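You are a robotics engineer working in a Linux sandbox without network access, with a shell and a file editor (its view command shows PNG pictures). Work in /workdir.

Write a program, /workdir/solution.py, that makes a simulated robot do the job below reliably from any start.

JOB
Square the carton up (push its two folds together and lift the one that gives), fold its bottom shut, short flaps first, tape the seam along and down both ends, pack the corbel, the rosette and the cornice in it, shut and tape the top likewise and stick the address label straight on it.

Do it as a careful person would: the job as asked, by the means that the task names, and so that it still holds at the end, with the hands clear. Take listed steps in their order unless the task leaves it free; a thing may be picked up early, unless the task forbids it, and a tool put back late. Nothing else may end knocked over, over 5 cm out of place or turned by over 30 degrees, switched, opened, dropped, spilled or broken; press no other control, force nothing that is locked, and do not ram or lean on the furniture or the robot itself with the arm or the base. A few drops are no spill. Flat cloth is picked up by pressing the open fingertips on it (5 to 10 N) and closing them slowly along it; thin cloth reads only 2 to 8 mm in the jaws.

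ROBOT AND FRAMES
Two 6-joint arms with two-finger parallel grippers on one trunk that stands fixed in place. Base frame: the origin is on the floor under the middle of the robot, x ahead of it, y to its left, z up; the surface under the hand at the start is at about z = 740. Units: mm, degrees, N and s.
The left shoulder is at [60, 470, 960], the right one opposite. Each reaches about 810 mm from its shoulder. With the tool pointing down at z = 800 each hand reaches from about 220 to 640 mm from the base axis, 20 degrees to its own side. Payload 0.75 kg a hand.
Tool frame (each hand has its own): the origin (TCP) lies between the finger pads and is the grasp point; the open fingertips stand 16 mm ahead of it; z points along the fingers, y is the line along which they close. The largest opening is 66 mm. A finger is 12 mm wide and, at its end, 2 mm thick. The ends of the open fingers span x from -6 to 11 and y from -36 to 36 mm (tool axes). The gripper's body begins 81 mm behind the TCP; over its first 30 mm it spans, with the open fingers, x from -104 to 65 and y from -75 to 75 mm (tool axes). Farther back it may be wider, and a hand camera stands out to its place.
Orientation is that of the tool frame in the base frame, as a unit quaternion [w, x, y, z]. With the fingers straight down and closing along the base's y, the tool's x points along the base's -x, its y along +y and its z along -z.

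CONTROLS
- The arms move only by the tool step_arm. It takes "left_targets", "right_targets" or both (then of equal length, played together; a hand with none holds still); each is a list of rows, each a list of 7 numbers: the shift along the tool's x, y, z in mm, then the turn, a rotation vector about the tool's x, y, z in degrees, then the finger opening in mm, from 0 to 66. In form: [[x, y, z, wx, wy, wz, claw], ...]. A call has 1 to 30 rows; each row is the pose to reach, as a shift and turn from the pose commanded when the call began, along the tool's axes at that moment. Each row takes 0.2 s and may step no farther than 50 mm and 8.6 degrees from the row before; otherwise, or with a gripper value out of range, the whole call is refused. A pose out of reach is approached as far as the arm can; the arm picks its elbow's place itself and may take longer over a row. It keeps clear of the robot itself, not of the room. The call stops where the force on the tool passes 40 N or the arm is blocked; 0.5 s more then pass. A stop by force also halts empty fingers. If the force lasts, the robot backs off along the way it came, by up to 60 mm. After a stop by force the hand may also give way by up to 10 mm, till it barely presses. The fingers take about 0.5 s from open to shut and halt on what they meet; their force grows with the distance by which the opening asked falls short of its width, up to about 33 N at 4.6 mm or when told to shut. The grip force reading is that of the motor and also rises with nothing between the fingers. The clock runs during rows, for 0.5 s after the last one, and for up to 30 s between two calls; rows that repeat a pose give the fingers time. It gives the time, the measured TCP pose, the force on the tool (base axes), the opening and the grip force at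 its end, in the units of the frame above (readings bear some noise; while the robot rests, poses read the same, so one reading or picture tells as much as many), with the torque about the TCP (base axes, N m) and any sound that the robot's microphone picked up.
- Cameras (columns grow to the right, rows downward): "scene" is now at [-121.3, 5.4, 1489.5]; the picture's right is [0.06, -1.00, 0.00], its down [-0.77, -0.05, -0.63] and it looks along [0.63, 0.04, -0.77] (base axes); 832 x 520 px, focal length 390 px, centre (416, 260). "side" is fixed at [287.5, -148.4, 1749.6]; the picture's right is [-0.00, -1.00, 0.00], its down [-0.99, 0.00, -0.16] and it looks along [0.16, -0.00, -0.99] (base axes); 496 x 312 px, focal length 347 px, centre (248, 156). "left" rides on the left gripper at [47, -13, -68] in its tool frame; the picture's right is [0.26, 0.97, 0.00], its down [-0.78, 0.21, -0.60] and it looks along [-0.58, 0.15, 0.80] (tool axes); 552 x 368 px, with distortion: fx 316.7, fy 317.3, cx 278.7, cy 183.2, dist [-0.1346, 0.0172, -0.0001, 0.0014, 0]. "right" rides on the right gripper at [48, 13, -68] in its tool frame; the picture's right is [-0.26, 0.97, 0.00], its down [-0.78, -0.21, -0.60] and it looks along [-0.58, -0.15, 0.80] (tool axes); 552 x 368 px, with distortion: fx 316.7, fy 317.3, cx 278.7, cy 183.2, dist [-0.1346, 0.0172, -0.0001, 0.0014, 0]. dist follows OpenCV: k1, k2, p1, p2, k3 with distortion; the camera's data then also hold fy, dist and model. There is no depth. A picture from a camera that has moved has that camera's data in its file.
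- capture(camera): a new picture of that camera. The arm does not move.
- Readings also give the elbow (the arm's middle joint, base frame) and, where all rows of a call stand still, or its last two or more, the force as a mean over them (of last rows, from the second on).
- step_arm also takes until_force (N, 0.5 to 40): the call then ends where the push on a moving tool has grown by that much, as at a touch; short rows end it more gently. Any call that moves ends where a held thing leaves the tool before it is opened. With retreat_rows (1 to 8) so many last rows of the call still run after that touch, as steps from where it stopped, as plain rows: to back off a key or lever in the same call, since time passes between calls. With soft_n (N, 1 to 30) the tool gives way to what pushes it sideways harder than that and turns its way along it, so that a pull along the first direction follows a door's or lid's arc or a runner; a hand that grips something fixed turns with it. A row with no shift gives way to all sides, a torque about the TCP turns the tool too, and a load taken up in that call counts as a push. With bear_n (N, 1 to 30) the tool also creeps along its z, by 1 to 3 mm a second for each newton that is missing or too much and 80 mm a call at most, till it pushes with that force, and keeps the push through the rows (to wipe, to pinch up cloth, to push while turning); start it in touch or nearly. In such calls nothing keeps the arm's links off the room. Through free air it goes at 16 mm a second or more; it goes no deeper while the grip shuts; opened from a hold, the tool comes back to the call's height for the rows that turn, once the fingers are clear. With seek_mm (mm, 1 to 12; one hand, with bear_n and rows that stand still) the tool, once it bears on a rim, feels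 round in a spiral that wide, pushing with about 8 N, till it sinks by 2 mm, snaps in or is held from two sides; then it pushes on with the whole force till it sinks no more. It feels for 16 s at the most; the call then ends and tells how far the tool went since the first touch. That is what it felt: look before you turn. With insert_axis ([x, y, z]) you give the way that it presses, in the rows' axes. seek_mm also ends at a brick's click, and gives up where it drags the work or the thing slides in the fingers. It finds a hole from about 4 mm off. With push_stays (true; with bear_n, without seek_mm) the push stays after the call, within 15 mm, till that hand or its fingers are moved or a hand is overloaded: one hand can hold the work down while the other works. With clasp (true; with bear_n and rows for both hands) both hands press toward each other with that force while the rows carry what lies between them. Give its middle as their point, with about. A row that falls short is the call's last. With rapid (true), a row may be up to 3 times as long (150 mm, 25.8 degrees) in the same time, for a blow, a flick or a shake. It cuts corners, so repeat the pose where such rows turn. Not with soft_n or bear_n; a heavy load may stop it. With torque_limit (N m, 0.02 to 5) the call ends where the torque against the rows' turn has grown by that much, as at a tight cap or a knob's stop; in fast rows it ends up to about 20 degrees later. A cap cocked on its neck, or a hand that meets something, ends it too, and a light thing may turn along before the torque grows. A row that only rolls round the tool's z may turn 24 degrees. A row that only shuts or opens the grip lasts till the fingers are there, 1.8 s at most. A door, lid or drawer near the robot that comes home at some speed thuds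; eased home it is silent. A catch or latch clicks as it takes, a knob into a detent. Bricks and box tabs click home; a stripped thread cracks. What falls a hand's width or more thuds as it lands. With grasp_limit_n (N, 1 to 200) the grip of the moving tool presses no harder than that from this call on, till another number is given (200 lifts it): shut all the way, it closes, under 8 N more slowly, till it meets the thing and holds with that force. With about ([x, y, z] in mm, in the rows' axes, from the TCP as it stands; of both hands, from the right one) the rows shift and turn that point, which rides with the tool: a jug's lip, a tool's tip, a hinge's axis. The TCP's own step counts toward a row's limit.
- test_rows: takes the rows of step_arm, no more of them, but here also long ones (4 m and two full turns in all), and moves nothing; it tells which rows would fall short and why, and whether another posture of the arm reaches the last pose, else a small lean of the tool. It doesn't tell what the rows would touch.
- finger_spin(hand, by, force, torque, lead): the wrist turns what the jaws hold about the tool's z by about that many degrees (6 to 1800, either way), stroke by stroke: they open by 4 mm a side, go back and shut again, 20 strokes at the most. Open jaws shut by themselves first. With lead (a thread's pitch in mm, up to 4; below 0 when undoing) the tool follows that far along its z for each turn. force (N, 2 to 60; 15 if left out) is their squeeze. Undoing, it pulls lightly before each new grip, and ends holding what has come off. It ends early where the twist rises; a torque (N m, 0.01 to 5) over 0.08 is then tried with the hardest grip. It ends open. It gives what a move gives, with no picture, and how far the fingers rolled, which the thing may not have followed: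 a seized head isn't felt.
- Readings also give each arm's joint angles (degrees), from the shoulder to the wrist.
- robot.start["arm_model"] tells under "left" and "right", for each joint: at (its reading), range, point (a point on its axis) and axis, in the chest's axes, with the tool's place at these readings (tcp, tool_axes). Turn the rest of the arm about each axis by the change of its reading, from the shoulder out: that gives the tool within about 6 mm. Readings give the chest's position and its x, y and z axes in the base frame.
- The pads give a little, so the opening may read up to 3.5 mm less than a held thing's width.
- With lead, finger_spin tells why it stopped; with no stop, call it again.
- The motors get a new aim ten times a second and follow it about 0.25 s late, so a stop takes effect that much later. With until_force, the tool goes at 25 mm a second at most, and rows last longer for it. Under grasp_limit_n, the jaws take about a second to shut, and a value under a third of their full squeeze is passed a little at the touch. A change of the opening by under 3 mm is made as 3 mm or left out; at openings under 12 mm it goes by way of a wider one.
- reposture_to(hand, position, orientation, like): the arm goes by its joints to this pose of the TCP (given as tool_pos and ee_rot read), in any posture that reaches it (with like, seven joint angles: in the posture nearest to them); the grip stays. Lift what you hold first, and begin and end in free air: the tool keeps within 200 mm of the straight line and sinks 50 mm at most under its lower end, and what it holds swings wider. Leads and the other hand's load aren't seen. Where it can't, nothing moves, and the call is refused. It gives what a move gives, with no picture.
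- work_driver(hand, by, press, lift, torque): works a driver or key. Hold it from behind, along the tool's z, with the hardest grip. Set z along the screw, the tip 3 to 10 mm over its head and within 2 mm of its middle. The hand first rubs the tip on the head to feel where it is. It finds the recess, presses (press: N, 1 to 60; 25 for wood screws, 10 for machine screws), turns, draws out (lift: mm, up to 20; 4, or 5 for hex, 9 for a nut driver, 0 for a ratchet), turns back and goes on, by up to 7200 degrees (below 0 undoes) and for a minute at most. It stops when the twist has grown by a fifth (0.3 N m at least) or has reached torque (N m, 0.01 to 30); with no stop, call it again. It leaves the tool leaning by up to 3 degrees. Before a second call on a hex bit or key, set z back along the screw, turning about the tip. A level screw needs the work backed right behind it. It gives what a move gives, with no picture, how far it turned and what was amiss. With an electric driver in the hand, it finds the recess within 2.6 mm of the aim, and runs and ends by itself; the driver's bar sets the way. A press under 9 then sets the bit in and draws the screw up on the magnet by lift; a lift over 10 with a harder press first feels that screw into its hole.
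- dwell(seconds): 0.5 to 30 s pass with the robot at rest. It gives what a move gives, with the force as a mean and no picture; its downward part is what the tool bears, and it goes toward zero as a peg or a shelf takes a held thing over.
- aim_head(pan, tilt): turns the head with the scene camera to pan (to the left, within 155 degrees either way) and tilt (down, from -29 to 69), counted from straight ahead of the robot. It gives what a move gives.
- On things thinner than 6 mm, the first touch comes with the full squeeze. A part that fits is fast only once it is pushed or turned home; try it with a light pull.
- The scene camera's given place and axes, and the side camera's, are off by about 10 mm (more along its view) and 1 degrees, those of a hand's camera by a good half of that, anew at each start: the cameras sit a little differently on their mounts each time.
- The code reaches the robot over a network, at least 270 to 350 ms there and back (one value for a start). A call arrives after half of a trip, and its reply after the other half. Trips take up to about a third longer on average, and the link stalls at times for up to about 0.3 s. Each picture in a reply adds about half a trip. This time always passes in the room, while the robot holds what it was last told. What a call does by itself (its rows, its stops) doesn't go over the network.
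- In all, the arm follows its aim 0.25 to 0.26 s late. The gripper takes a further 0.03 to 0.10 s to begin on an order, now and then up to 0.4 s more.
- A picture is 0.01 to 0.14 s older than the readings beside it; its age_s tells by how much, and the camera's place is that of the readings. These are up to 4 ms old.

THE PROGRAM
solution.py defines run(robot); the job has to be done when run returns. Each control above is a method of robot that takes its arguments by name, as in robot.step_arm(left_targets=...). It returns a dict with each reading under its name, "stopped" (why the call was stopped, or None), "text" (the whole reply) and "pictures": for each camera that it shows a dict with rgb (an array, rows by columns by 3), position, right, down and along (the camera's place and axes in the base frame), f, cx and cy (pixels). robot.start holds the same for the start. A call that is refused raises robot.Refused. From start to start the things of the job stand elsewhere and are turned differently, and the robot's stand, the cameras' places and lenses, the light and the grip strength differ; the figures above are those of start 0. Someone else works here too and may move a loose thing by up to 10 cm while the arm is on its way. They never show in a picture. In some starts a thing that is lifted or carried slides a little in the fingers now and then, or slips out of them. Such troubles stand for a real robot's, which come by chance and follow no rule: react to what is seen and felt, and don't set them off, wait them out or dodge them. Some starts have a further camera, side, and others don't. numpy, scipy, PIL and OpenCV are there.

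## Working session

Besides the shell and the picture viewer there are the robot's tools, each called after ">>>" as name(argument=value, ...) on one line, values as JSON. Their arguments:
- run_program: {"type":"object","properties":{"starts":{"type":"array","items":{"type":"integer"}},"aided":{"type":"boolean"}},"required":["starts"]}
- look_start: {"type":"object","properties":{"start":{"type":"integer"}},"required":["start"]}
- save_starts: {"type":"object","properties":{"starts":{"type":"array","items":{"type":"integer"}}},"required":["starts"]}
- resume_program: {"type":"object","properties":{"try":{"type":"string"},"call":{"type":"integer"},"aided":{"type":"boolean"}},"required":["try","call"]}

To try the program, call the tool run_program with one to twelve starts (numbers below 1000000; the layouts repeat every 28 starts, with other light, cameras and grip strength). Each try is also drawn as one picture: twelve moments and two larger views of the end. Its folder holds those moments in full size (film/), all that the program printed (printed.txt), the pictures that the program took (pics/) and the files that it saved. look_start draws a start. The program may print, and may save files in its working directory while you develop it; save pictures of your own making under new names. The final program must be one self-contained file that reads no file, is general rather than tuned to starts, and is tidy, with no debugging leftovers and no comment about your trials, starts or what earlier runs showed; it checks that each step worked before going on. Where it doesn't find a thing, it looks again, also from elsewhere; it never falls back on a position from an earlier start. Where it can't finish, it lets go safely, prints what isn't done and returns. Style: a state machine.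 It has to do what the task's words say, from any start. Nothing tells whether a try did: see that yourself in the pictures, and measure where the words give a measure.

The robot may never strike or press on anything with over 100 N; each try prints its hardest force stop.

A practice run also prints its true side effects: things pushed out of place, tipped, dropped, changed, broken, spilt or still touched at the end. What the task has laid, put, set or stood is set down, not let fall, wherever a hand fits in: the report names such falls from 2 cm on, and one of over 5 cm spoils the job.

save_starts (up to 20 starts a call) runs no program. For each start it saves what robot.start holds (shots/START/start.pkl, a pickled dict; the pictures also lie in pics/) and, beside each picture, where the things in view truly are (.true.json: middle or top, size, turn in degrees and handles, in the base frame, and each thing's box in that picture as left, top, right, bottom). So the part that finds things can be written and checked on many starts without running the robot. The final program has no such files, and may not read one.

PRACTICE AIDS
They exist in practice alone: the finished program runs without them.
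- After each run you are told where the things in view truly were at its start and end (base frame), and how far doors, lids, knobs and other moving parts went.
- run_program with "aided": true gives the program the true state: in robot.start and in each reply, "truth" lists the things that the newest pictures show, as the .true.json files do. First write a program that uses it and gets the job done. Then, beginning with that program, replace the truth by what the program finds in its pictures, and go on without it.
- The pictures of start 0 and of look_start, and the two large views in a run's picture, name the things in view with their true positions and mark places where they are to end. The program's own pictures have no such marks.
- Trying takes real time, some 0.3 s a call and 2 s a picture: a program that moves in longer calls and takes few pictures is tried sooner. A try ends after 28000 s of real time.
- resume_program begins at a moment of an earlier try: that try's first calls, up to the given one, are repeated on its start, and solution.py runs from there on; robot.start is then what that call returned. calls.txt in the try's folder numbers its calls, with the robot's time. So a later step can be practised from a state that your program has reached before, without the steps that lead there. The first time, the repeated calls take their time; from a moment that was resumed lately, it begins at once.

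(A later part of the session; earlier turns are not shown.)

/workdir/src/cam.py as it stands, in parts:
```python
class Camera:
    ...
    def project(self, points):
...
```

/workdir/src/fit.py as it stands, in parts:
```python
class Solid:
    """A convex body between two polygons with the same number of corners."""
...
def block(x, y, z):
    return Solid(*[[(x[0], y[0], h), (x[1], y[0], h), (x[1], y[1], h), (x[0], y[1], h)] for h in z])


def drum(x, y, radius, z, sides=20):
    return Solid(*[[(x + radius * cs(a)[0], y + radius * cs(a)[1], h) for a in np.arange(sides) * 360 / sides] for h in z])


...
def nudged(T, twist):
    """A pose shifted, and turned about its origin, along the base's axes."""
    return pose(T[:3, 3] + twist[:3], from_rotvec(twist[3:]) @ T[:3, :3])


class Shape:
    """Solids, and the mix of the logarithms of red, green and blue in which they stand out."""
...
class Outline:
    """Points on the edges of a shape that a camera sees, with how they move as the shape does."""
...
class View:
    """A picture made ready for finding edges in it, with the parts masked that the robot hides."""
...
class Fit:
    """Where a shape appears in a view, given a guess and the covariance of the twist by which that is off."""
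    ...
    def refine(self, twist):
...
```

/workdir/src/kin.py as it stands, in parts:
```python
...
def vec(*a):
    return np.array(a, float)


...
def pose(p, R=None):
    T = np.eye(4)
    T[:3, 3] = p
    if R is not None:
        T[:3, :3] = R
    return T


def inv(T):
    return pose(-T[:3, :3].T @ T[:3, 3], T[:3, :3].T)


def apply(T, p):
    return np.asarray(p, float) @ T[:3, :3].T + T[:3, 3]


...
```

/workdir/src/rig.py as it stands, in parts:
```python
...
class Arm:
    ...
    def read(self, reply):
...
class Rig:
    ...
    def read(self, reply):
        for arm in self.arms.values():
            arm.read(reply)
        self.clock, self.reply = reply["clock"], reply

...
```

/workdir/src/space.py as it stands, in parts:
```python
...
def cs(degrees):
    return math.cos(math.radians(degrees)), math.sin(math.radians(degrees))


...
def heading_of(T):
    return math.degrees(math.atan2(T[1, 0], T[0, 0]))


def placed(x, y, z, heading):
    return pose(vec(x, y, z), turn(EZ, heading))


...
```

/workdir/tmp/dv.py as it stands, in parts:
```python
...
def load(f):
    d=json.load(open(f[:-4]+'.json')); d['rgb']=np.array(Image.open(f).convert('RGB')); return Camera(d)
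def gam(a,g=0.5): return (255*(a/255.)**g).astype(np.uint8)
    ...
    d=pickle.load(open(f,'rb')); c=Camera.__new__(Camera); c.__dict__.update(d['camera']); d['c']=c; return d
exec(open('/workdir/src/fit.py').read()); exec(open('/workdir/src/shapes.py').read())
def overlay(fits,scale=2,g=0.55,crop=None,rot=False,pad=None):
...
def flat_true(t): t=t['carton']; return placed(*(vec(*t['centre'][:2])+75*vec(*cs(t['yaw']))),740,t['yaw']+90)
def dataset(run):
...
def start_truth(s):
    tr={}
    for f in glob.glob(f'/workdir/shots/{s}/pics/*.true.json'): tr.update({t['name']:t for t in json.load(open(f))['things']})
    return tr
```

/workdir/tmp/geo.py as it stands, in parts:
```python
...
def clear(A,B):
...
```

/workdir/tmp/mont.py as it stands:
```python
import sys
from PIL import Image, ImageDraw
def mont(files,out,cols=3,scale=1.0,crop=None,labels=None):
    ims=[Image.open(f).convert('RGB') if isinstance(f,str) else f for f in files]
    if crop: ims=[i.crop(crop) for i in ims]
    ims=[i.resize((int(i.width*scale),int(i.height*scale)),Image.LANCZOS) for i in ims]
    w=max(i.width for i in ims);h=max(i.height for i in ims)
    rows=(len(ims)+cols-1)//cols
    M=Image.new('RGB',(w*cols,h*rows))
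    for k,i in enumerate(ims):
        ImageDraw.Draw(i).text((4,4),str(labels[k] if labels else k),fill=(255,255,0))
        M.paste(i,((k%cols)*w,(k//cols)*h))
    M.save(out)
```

View /workdir/tmp/m1.png

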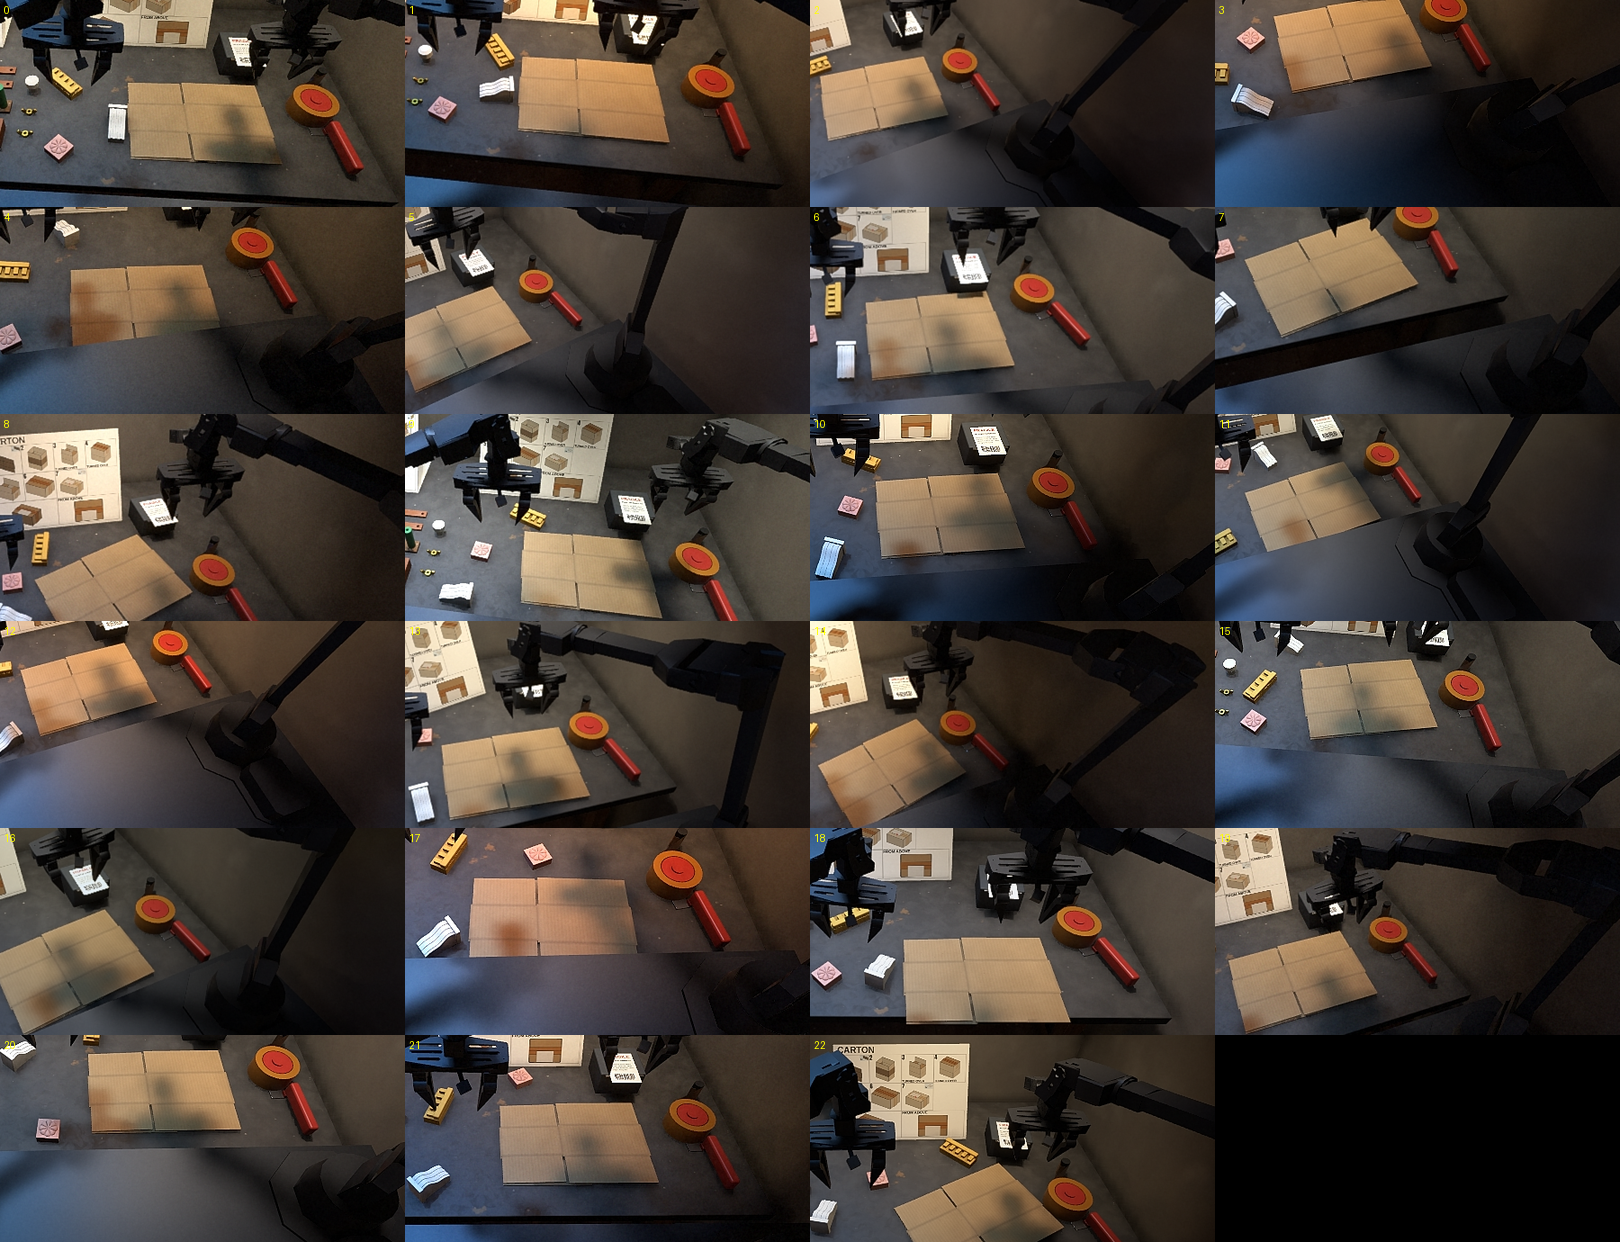

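```bash
cd /workdir/tmp; rm -f m1.png; ls ../runs/039*/pics | tr '\n' ' '; python3 - <<'E'
from dv import *
fs=sorted(glob.glob('../runs/039*/pics/*right.png'))[1:]+sorted(glob.glob('../runs/039*/pics/*left.png'))[1:2]
ims=[Image.fromarray(gam(np.array(Image.open(f).convert('RGB')),0.55)).rotate(180).resize((828,552)) for f in fs]
mont(ims[:4],'m1.png',2,1,labels=fs[:4])
E
```

```text
203_scene.json 203_scene.png 212_scene.json 212_scene.png 232_scene.json 232_scene.png 238_right.json 238_right.png 246_right.json 246_right.png 247_scene.json 247_scene.png 253_right.json 253_right.png 254_left.json 254_left.png 255_scene.json 255_scene.png 260_scene.json 260_scene.png 264_scene.json 264_scene.png 266_left.json 266_left.png 267_scene.json 267_scene.png 269_left.json 269_left.png 270_scene.json 270_scene.png 276_left.json 276_left.png 277_scene.json 277_scene.png 280_left.json 280_left.png 281_scene.json 281_scene.png 283_scene.json 283_scene.png 286_scene.json 286_scene.png 288_scene.json 288_scene.png 291_scene.json 291_scene.png 293_scene.json 293_scene.png 
```

View /workdir/tmp/m1.png

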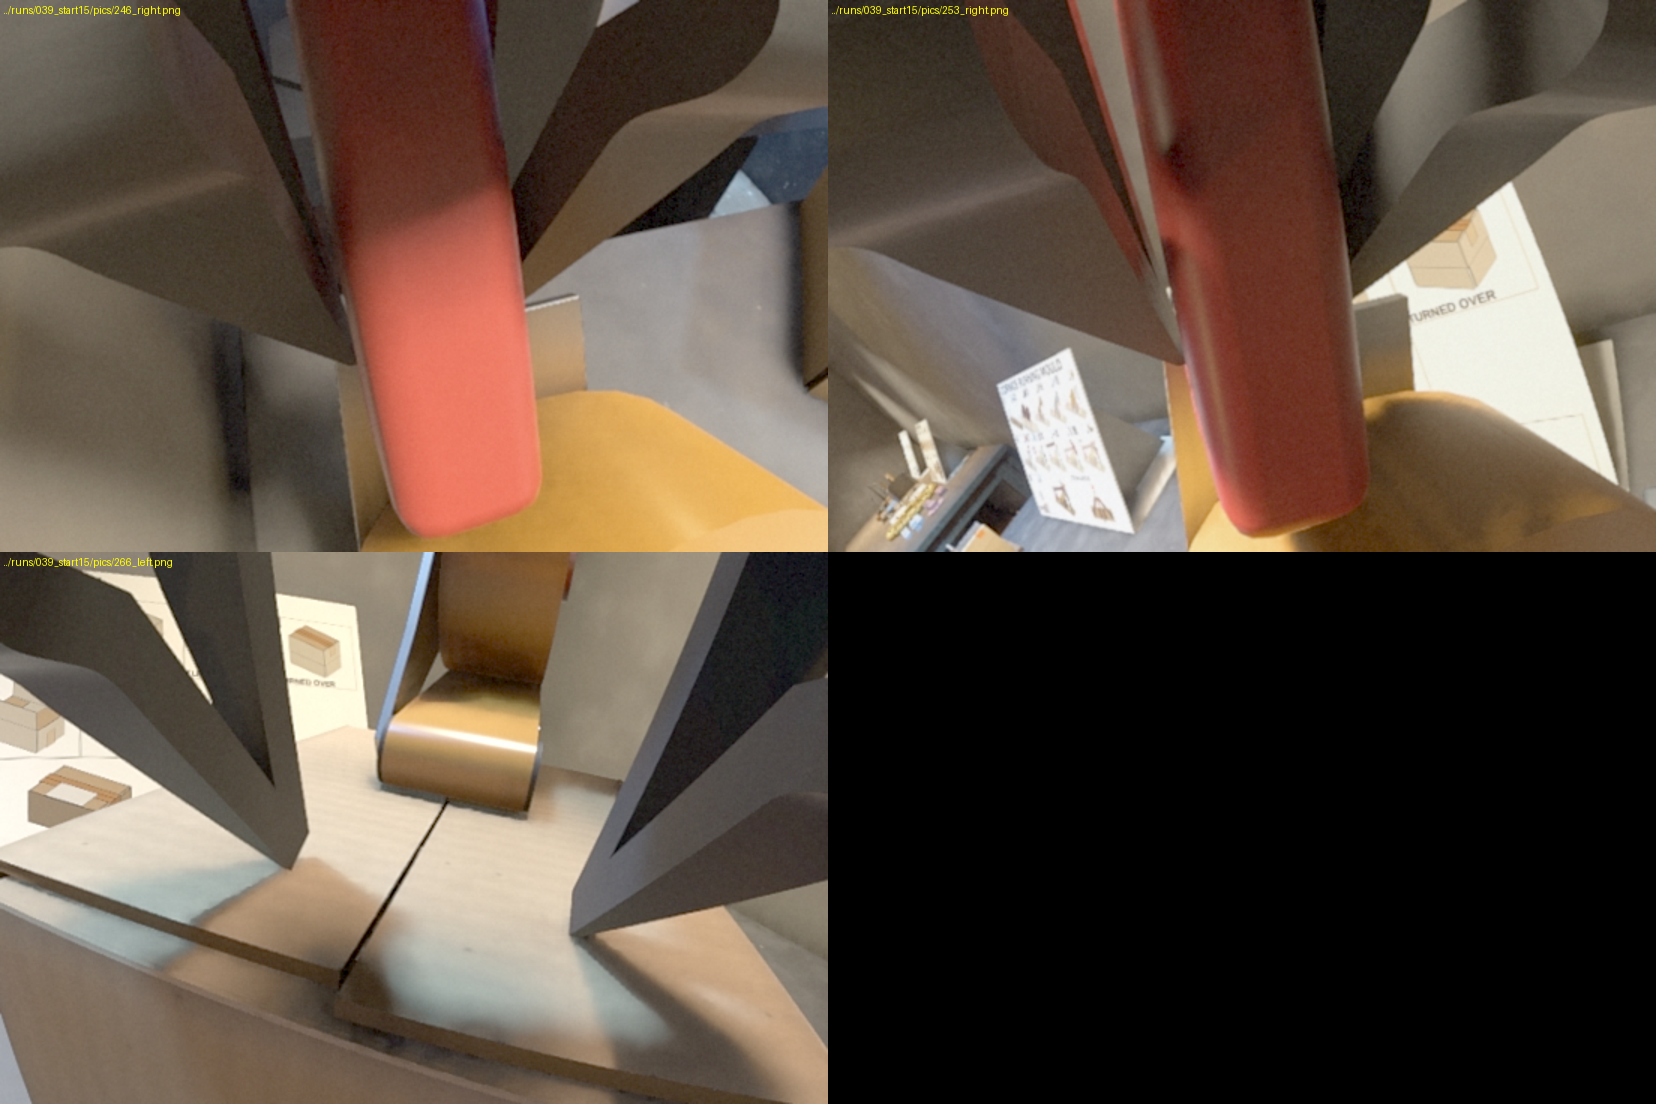

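```bash
cd /workdir/tmp; rm -f m1.png; cat >> dv.py <<'E'
def gun_of(tr): t=tr['red tape gun']; return placed(*t['centre'],t['yaw'])@pose(vec(140.5,-49.5,0))
E
cat > t.py <<'E'
from dv import *
def gun(p):
    ra,rb,r,z0,z1,h0,h1,b0,b1,w,zc=p
    return Shape([drum(ra,rb,r,(z0,z1),24),block((h0,h1),(b0,b1),(zc-w,zc+w)),drum(0,0,13,(z0,z1),10)],(1,-.4,-.6),0.4,0.3)
p=np.array([-111,63,56,-23,25,-304,-170,20,44,16,0.]); C=[]
for s in range(4):
  for d in dataset(f'049_start{s}'):
    c=d['c']; T=gun_of(d['truth']); o=apply(T,(-150,45,0)); uv=c.project(o)
    if apply(inv(c.T),o)[2]<50 or not((uv>-50)&(uv<np.array(c.rgb.shape[1::-1])+50)).all(): continue
    if d['cam']=='scene' and d['n']>10: continue
    v=View(c,d['hide']); f=Fit(v,gun(p),T,np.diag([18,18,18,3,3,3])**2); v.maps.clear(); print(s,d['n'],d['cam'],f.twist,round(f.quality,2),round(f.count))
    if f.count>25: C.append(f)
def ev(p,keep=False):
    S=gun(p); tot=0
    for f in C:
        f.shape=S; f.outline=Outline(f.view.camera,S,nudged(f.guess,f.twist)); r=f.refine(f.twist); tot+=r[3]
        if keep: f.twist=r[1]; f.T=nudged(f.guess,r[1])
    return tot/len(C)
best=ev(p); print(len(C),best)
for st in (2,1,1):
    for i in range(len(p)):
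        for sg in (1,-1):
            while True:
                q=p.copy(); q[i]+=sg*st; e=ev(q)
                if e>best+0.002: best,p=e,q
                else: break
    best=ev(p,True)
print(p,best)
C.sort(key=lambda f:-f.count)
mont([overlay(f,np.linalg.norm(apply(f.T,(-150,45,0))-f.view.camera.T[:3,3])/210,rot=f.view.camera.rgb.shape[0]<400,pad=(260,220)) for f in C[:9]],'m1.png',3,1,labels=['']*16)
E
python3 t.py
```

```text
0 4 scene [ 17.  -25.5 -19.1   1.1  -0.4  -1.2] 0.68 60
0 5 right [ 11.9  -4.7 -12.9   1.6  -0.7  -1.1] 0.57 80
0 9 left [-0.3 -1.6  1.8 -0.7  2.4 -3.6] 0.6 37
0 14 left [ 12.2 -22.9   2.8  -1.8   0.4  -2.1] 0.69 57
0 17 left [ 4.4 -4.1  3.6 -0.8  2.2 -2.8] 0.63 36
0 22 left [ 8.1 -3.4 10.5  0.1  1.3  0.4] 0.71 6
0 25 left [11.7 -7.3  1.2 -1.3  1.   4. ] 0.59 34
0 31 left [  4.3 -18.2  -2.7  -0.8   2.3  -1.9] 0.59 39
0 53 right [ 2.5 -5.8 -2.6  0.4 -1.2  0.2] 0.7 19
0 60 right [ -5.6 -16.4 -12.7   0.3   1.3  -3.3] 0.58 36
1 5 scene [ 23.7 -11.7 -22.    0.5  -0.8  -1.1] 0.68 59
1 6 right [ 14.2   6.5 -17.3  -0.6  -0.6   0.2] 0.55 82
1 9 left [  5.7 -15.6  -2.9  -0.3   1.9  -2. ] 0.66 38
1 14 left [ 11.2 -18.   -2.8  -0.8   1.3  -2.1] 0.76 58
1 17 left [ 7.6 -9.7 -4.4  0.3  2.1 -1.7] 0.67 35
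1 22 left [ 1.2 -4.1  9.7  0.1  1.4  0.9] 0.69 8
1 26 left [  3.7 -23.6  -3.7  -1.2   1.4  -2.2] 0.66 66
1 32 left [  2.4 -18.3  -4.9  -0.6   2.4  -2.1] 0.65 40
1 53 right [14.1 -9.5 -4.5 -0.2  0.9  1.3] 0.74 40
1 63 right [ 3.   1.4 -4.3  2.5  2.7 -1.7] 0.66 29
2 5 scene [ 25.5  -3.7 -17.    1.2  -0.9  -0.2] 0.65 54
2 6 right [  6.4 -13.9 -15.   -3.5   0.8   3.5] 0.67 86
2 10 left [29.5 -5.9 -0.6  0.1  5.  -0.4] 0.66 38
2 12 left [28.9 -2.1  4.6 -2.9  5.   1. ] 0.72 55
2 15 left [30.7  2.   1.6 -0.9  5.2 -0. ] 0.69 38
2 22 left [ 17.3 -18.6  26.3   1.6   3.7   2.3] 0.75 15
2 25 left [21.7 -7.   3.8 -3.   5.2  0.8] 0.68 71
2 30 left [23.3 -5.3  4.5 -2.8  5.1  0.5] 0.73 71
2 50 right [ 37.4 -20.   22.   -4.   -0.2  -0.5] 0.74 31
2 58 right [30.6 -0.7 14.4  0.9  2.   1.9] 0.6 17
3 5 scene [ 10.1 -25.4 -13.   -0.1  -0.5  -2. ] 0.65 58
3 6 right [  8.8   4.1 -18.9   3.    0.2  -2.6] 0.68 100
3 11 left [  0.  -21.5 -13.9   0.6   0.   -2.6] 0.67 41
3 16 left [  3.9 -23.6 -11.1   0.4  -0.8  -2.7] 0.74 63
3 21 left [  0.5 -19.4 -14.5   1.    0.3  -2. ] 0.69 40
3 29 left [ 0.9 -6.5 -7.3  1.2 -0.8  1.1] 0.72 15
3 33 left [  5.6 -10.1 -11.3   0.6  -0.8   2.8] 0.71 48
3 43 left [  0.1 -22.6 -16.5   0.9   0.4  -2.5] 0.67 46
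3 63 right [-14.2  -7.5 -23.8   2.9   1.4   0.6] 0.76 47
3 71 right [-22.7 -12.1 -24.9   2.8   2.8  -5.5] 0.64 43
34 0.6673887207369174
[-108.   60.   56.  -25.   25. -304. -172.   24.   44.   16.    0.] 0.7163656676682476
```

View /workdir/tmp/m1.png

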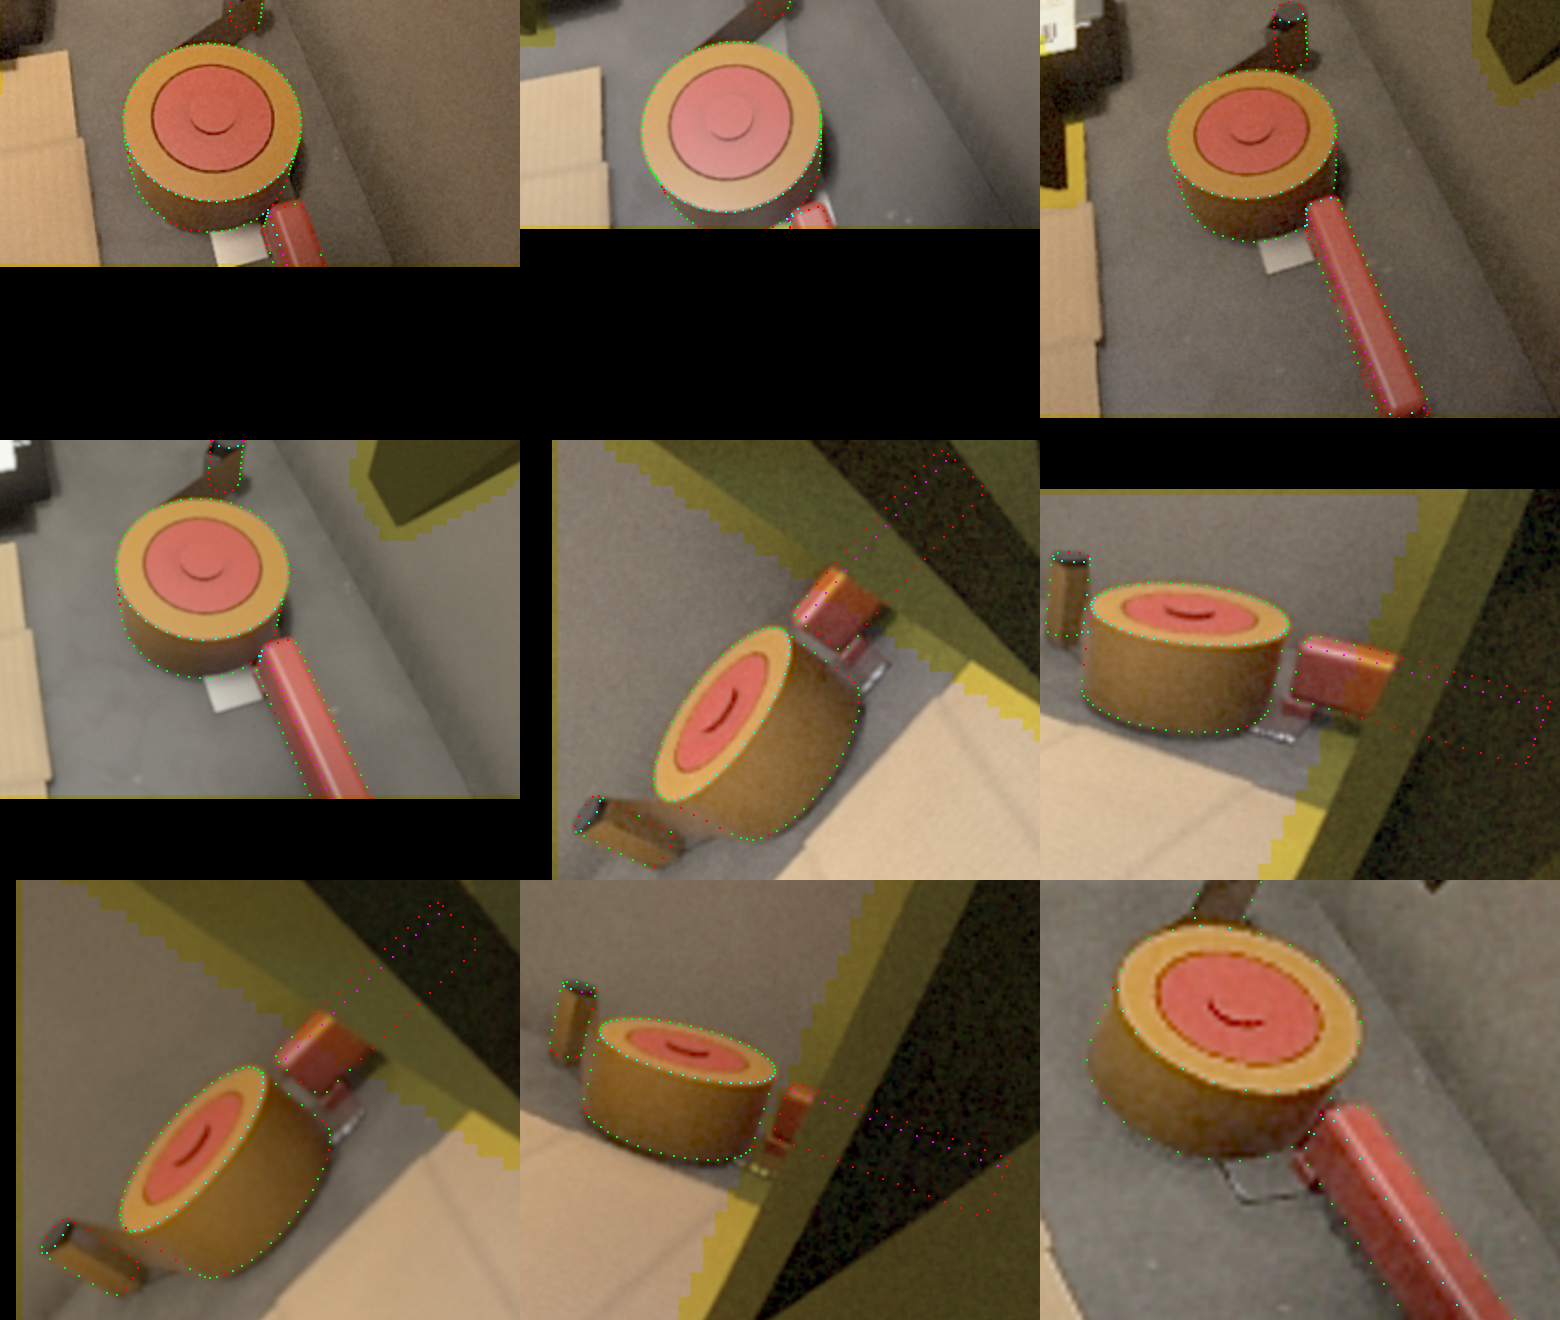

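```bash
cd /workdir/tmp; rm -f m1.png; cat > t.py <<'E'
from dv import *
OUT=pickle.load(open('err.pkl','rb'))
def gun(p):
    ra,rb,r,z0,z1,h0,h1,b0,b1,w,zc,a,b,rr,c=p
    ring=[(b0+c,zc-w),(b1-c,zc-w),(b1,zc-w+c),(b1,zc+w-c),(b1-c,zc+w),(b0+c,zc+w),(b0,zc+w-c),(b0,zc-w+c)]
    return Shape([drum(ra,rb,r,(z0,z1),24),Solid(*[[(x,y,z) for y,z in ring] for x in (h0,h1)]),drum(a,b,rr,(z0,z1),10)],(1,-.4,-.6),0.4,0.3)
p=np.array([-108,58,54,-24,24,-300,-168,20,42,16,0.,0,0,12,4]); C=[]
for s in range(4):
  for d,e in zip(dataset(f'049_start{s}'),OUT[s]):
    c=d['c']; T=gun_of(d['truth']); o=apply(T,(-150,45,0)); uv=c.project(o)
    if apply(inv(c.T),o)[2]<50 or not((uv>0)&(uv<np.array(c.rgb.shape[1::-1]))).all(): continue
    if d['cam']=='scene' and d['n']>10: continue
    v=View(c,d['hide']); G=pose(e['o']); c.T=nudged(G,e['x'])@inv(G)@c.T
    f=Fit(v,gun(p),T,np.diag([5,5,5,1,1,1])**2); v.maps.clear()
    if f.count>25: C.append(f); f.spread=np.diag([2,2,2,.4,.4,.5])**2
def ev(p,keep=False):
    S=gun(p); tot=0
    for f in C:
        f.shape=S; f.outline=Outline(f.view.camera,S,nudged(f.guess,f.twist)); r=f.refine(f.twist); tot+=r[3]-0.004*r[1]@np.linalg.inv(f.spread)@r[1]
        if keep: f.twist=r[1]; f.T=nudged(f.guess,r[1])
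    return tot/len(C)
best=ev(p); print(len(C),best)
for st in (2,1,1):
    for i in range(len(p)):
        for sg in (1,-1):
            while True:
                q=p.copy(); q[i]+=sg*st; e=ev(q)
                if e>best+0.002: best,p=e,q
                else: break
    best=ev(p,True)
print(p,best,np.mean([f.twist for f in C],0))
C.sort(key=lambda f:-f.count)
mont([overlay(f,np.linalg.norm(apply(f.T,(-150,45,0))-f.view.camera.T[:3,3])/230,rot=f.view.camera.rgb.shape[0]<400,pad=(230,220)) for f in C[:12:2]],'m1.png',3,1,labels=['']*16)
E
python3 t.py
```

```text
32 0.6228328789983274
[-104.   58.   54.  -24.   24. -300. -164.   20.   42.   16.    0.    0.    0.   12.    4.] 0.6922585231431226 [ 0.4  0.2  0.5 -0.   0.  -0.1]
```

View /workdir/tmp/m1.png

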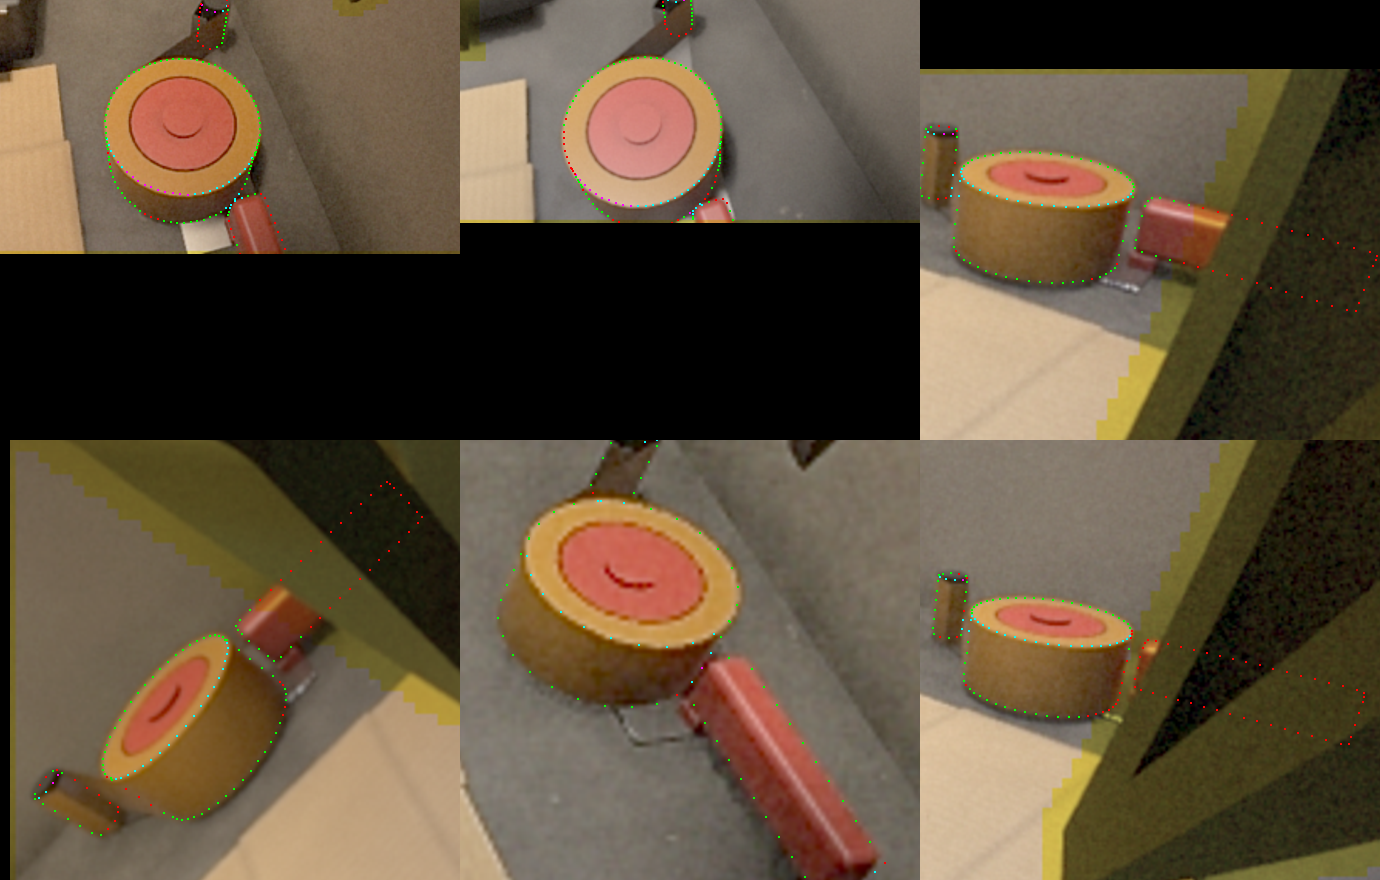

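```bash
cd /workdir && python3 - <<'E'
s=open('src/shapes.py').read()
s=s.replace('''ITEMS =''','''HANDLE = [(24, -16), (38, -16), (42, -12), (42, 12), (38, 16), (24, 16), (20, 12), (20, -12)]
GUN = Shape([drum(-104.5, 58, 54, (-24, 24), 24), Solid(*[[(x, y, z) for y, z in HANDLE] for x in (-296, -164)]),
             drum(0, 0, 12, (-24, 24), 10)], (1.0, -0.4, -0.6), 0.4, 0.3)
ITEMS =''')
open('src/shapes.py','w').write(s)
E
cd tmp; cat g2.py | head -20; cat > t.py <<'E'
from dv import *
for s in range(28):
    tr=start_truth(s)
    if 'carton' in tr: F=flat_true(tr)
    else: t=tr['carton back wall']; a=t['axis']; y=math.degrees(math.atan2(-a[1],-a[0])); F=placed(*(vec(*t['centre'][:2])+30*0-75*vec(*cs(y-90))),740,y)
    o=f"{s:2d} flat {F[0,3]:.0f},{F[1,3]:.0f},{heading_of(F):.0f}"
    for k in ('label feeder','address label','corbel','cornice','rosette'):
        if k in tr: t=tr[k]; o+=f" {k[-6:-2]} {t['centre'][0]:.0f},{t['centre'][1]:.0f},{t['yaw']:.0f}"
    if 'red tape gun' in tr: G=gun_of(tr); r=apply(G,(-104,58,0)); o+=f" roll {r[0]:.0f},{r[1]:.0f},{heading_of(G):.0f}"
    print(o)
E
python3 t.py
```

```text
from geo import *
import json,glob
def truth(n):
    T={}
    for f in glob.glob(f'../shots/{n}/pics/*.true.json'):
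        d=json.load(open(f))
        for t in (d if isinstance(d,list) else d.get('things',d)): T[t['name']]=t
    return T
if __name__=='__main__':
  for n in range(28):
    t=truth(n).get('red tape gun')
    if not t: print(n,'none'); continue
    Gw=pose(t['centre'],turn(EZ,t['yaw']))@pose(vec(140.5,-49.5,0)); T=Gw@pose(vec(-192,32,-5),aim(180,0,0))
    print(n,t['centre'],t['yaw'],posture('right',T,1))
 0 flat 440,-265,0 feed 661,-415,-90  lab 635,-415,-90 corb 402,-53,178 orni 544,94,46 oset 329,88,141 roll 484,-561,2
 1 flat 490,-215,0  lab 685,-365,-90 corb 469,24,97 orni 613,31,-149 oset 401,153,155
 2 flat 420,-216,-8  lab 631,-391,-93 corb 248,121,62 orni 598,-45,-84 oset 432,38,-77 roll 422,-489,-2
 3 flat 413,-273,1  lab 589,-370,-94 corb 264,-5,-118 orni 368,100,-101 oset 456,-22,-55 roll 442,-536,2
 4 flat 304,-242,-6  lab 614,-449,-93 corb 574,-78,24 orni 452,85,-101 oset 258,95,-159
 5 flat 316,-128,12  lab 617,-387,-74 corb 563,-39,-95 orni 559,-196,-62 oset 322,123,142 roll 412,-484,5
 6 flat 390,-215,0  lab 585,-365,-90 corb 280,93,-57 orni 587,16,3 oset 495,129,53
 7 flat 401,-187,1  lab 566,-309,-89 corb 320,49,177 orni 527,83,-180 oset 410,153,-79
 8 flat 459,-233,10  lab 667,-334,-96 corb 387,52,120 orni 494,118,-78 oset 588,13,-171
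 9 flat 424,-184,21  lab 630,-376,-83 corb 348,84,-112 orni 581,-1,171 oset 470,85,92
10 flat 390,-215,0 feed 611,-365,-90  lab 585,-365,-90 corb 260,133,87 orni 566,-45,-115 oset 411,87,-9 roll 434,-511,2
11 flat 390,-215,0 feed 611,-365,-90  lab 585,-365,-90 corb 261,84,160 orni 592,1,61 oset 420,34,-112
12 flat 336,-229,5 feed 611,-365,-90  lab 585,-365,-90 corb 561,-137,-156 orni 274,73,-72 oset 573,8,160 roll 434,-511,2
13 flat 390,-215,0  lab 585,-365,-90 corb 271,55,111 orni 527,41,85 oset 327,153,-141
14 flat 449,-224,-4  lab 702,-372,-94 corb 384,20,-176 orni 457,121,43 oset 622,-7,82 roll 509,-476,7
15 flat 440,-215,0  lab 635,-365,-90 corb 631,-51,-94 orni 644,-221,-154 oset 560,111,-10 roll 485,-511,2
16 flat 358,-243,11  lab 615,-380,-101 corb 394,68,-35 orni 557,-24,139 oset 463,159,-11 roll 419,-490,9
17 flat 410,-180,10  lab 627,-389,-93 corb 592,59,-117 orni 418,132,150 oset 294,133,-31 roll 439,-455,8
18 flat 358,-221,4  lab 571,-373,-91 corb 323,41,164 orni 586,67,-127 oset 447,113,-139
19 flat 297,-172,-4  lab 643,-368,-90 corb 256,76,123 orni 503,57,152 oset 487,-159,23 roll 408,-466,9
20 flat 369,-202,31  lab 644,-379,-97 corb 288,103,-72 orni 588,-65,-89 oset 414,141,146
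21 flat 364,-224,27  lab 617,-372,-101 corb 296,36,-125 orni 548,73,-180 oset 439,129,73 roll 432,-490,-11
22 flat 445,-216,0  lab 712,-310,-97 corb 458,19,-23 orni 637,111,123 oset 444,149,-45
23 flat 440,-215,0  lab 635,-365,-90 corb 297,82,132 orni 612,49,116 oset 465,151,-62
24 flat 390,-215,0  lab 585,-365,-90 corb 503,147,-43 orni 602,-53,174 oset 271,65,-95
25 flat 390,-215,0  lab 585,-365,-90 corb 242,4,-2 orni 509,123,42 oset 615,-47,-108 roll 434,-511,2
26 flat 440,-215,0  lab 635,-365,-90 corb 318,129,-47 orni 557,125,162 oset 663,-99,-153 roll 484,-511,2
27 flat 424,-236,26 feed 696,-381,-98  lab 670,-378,-98 corb 426,156,-10 orni 654,-224,-132 oset 550,22,14 roll 466,-481,13
```

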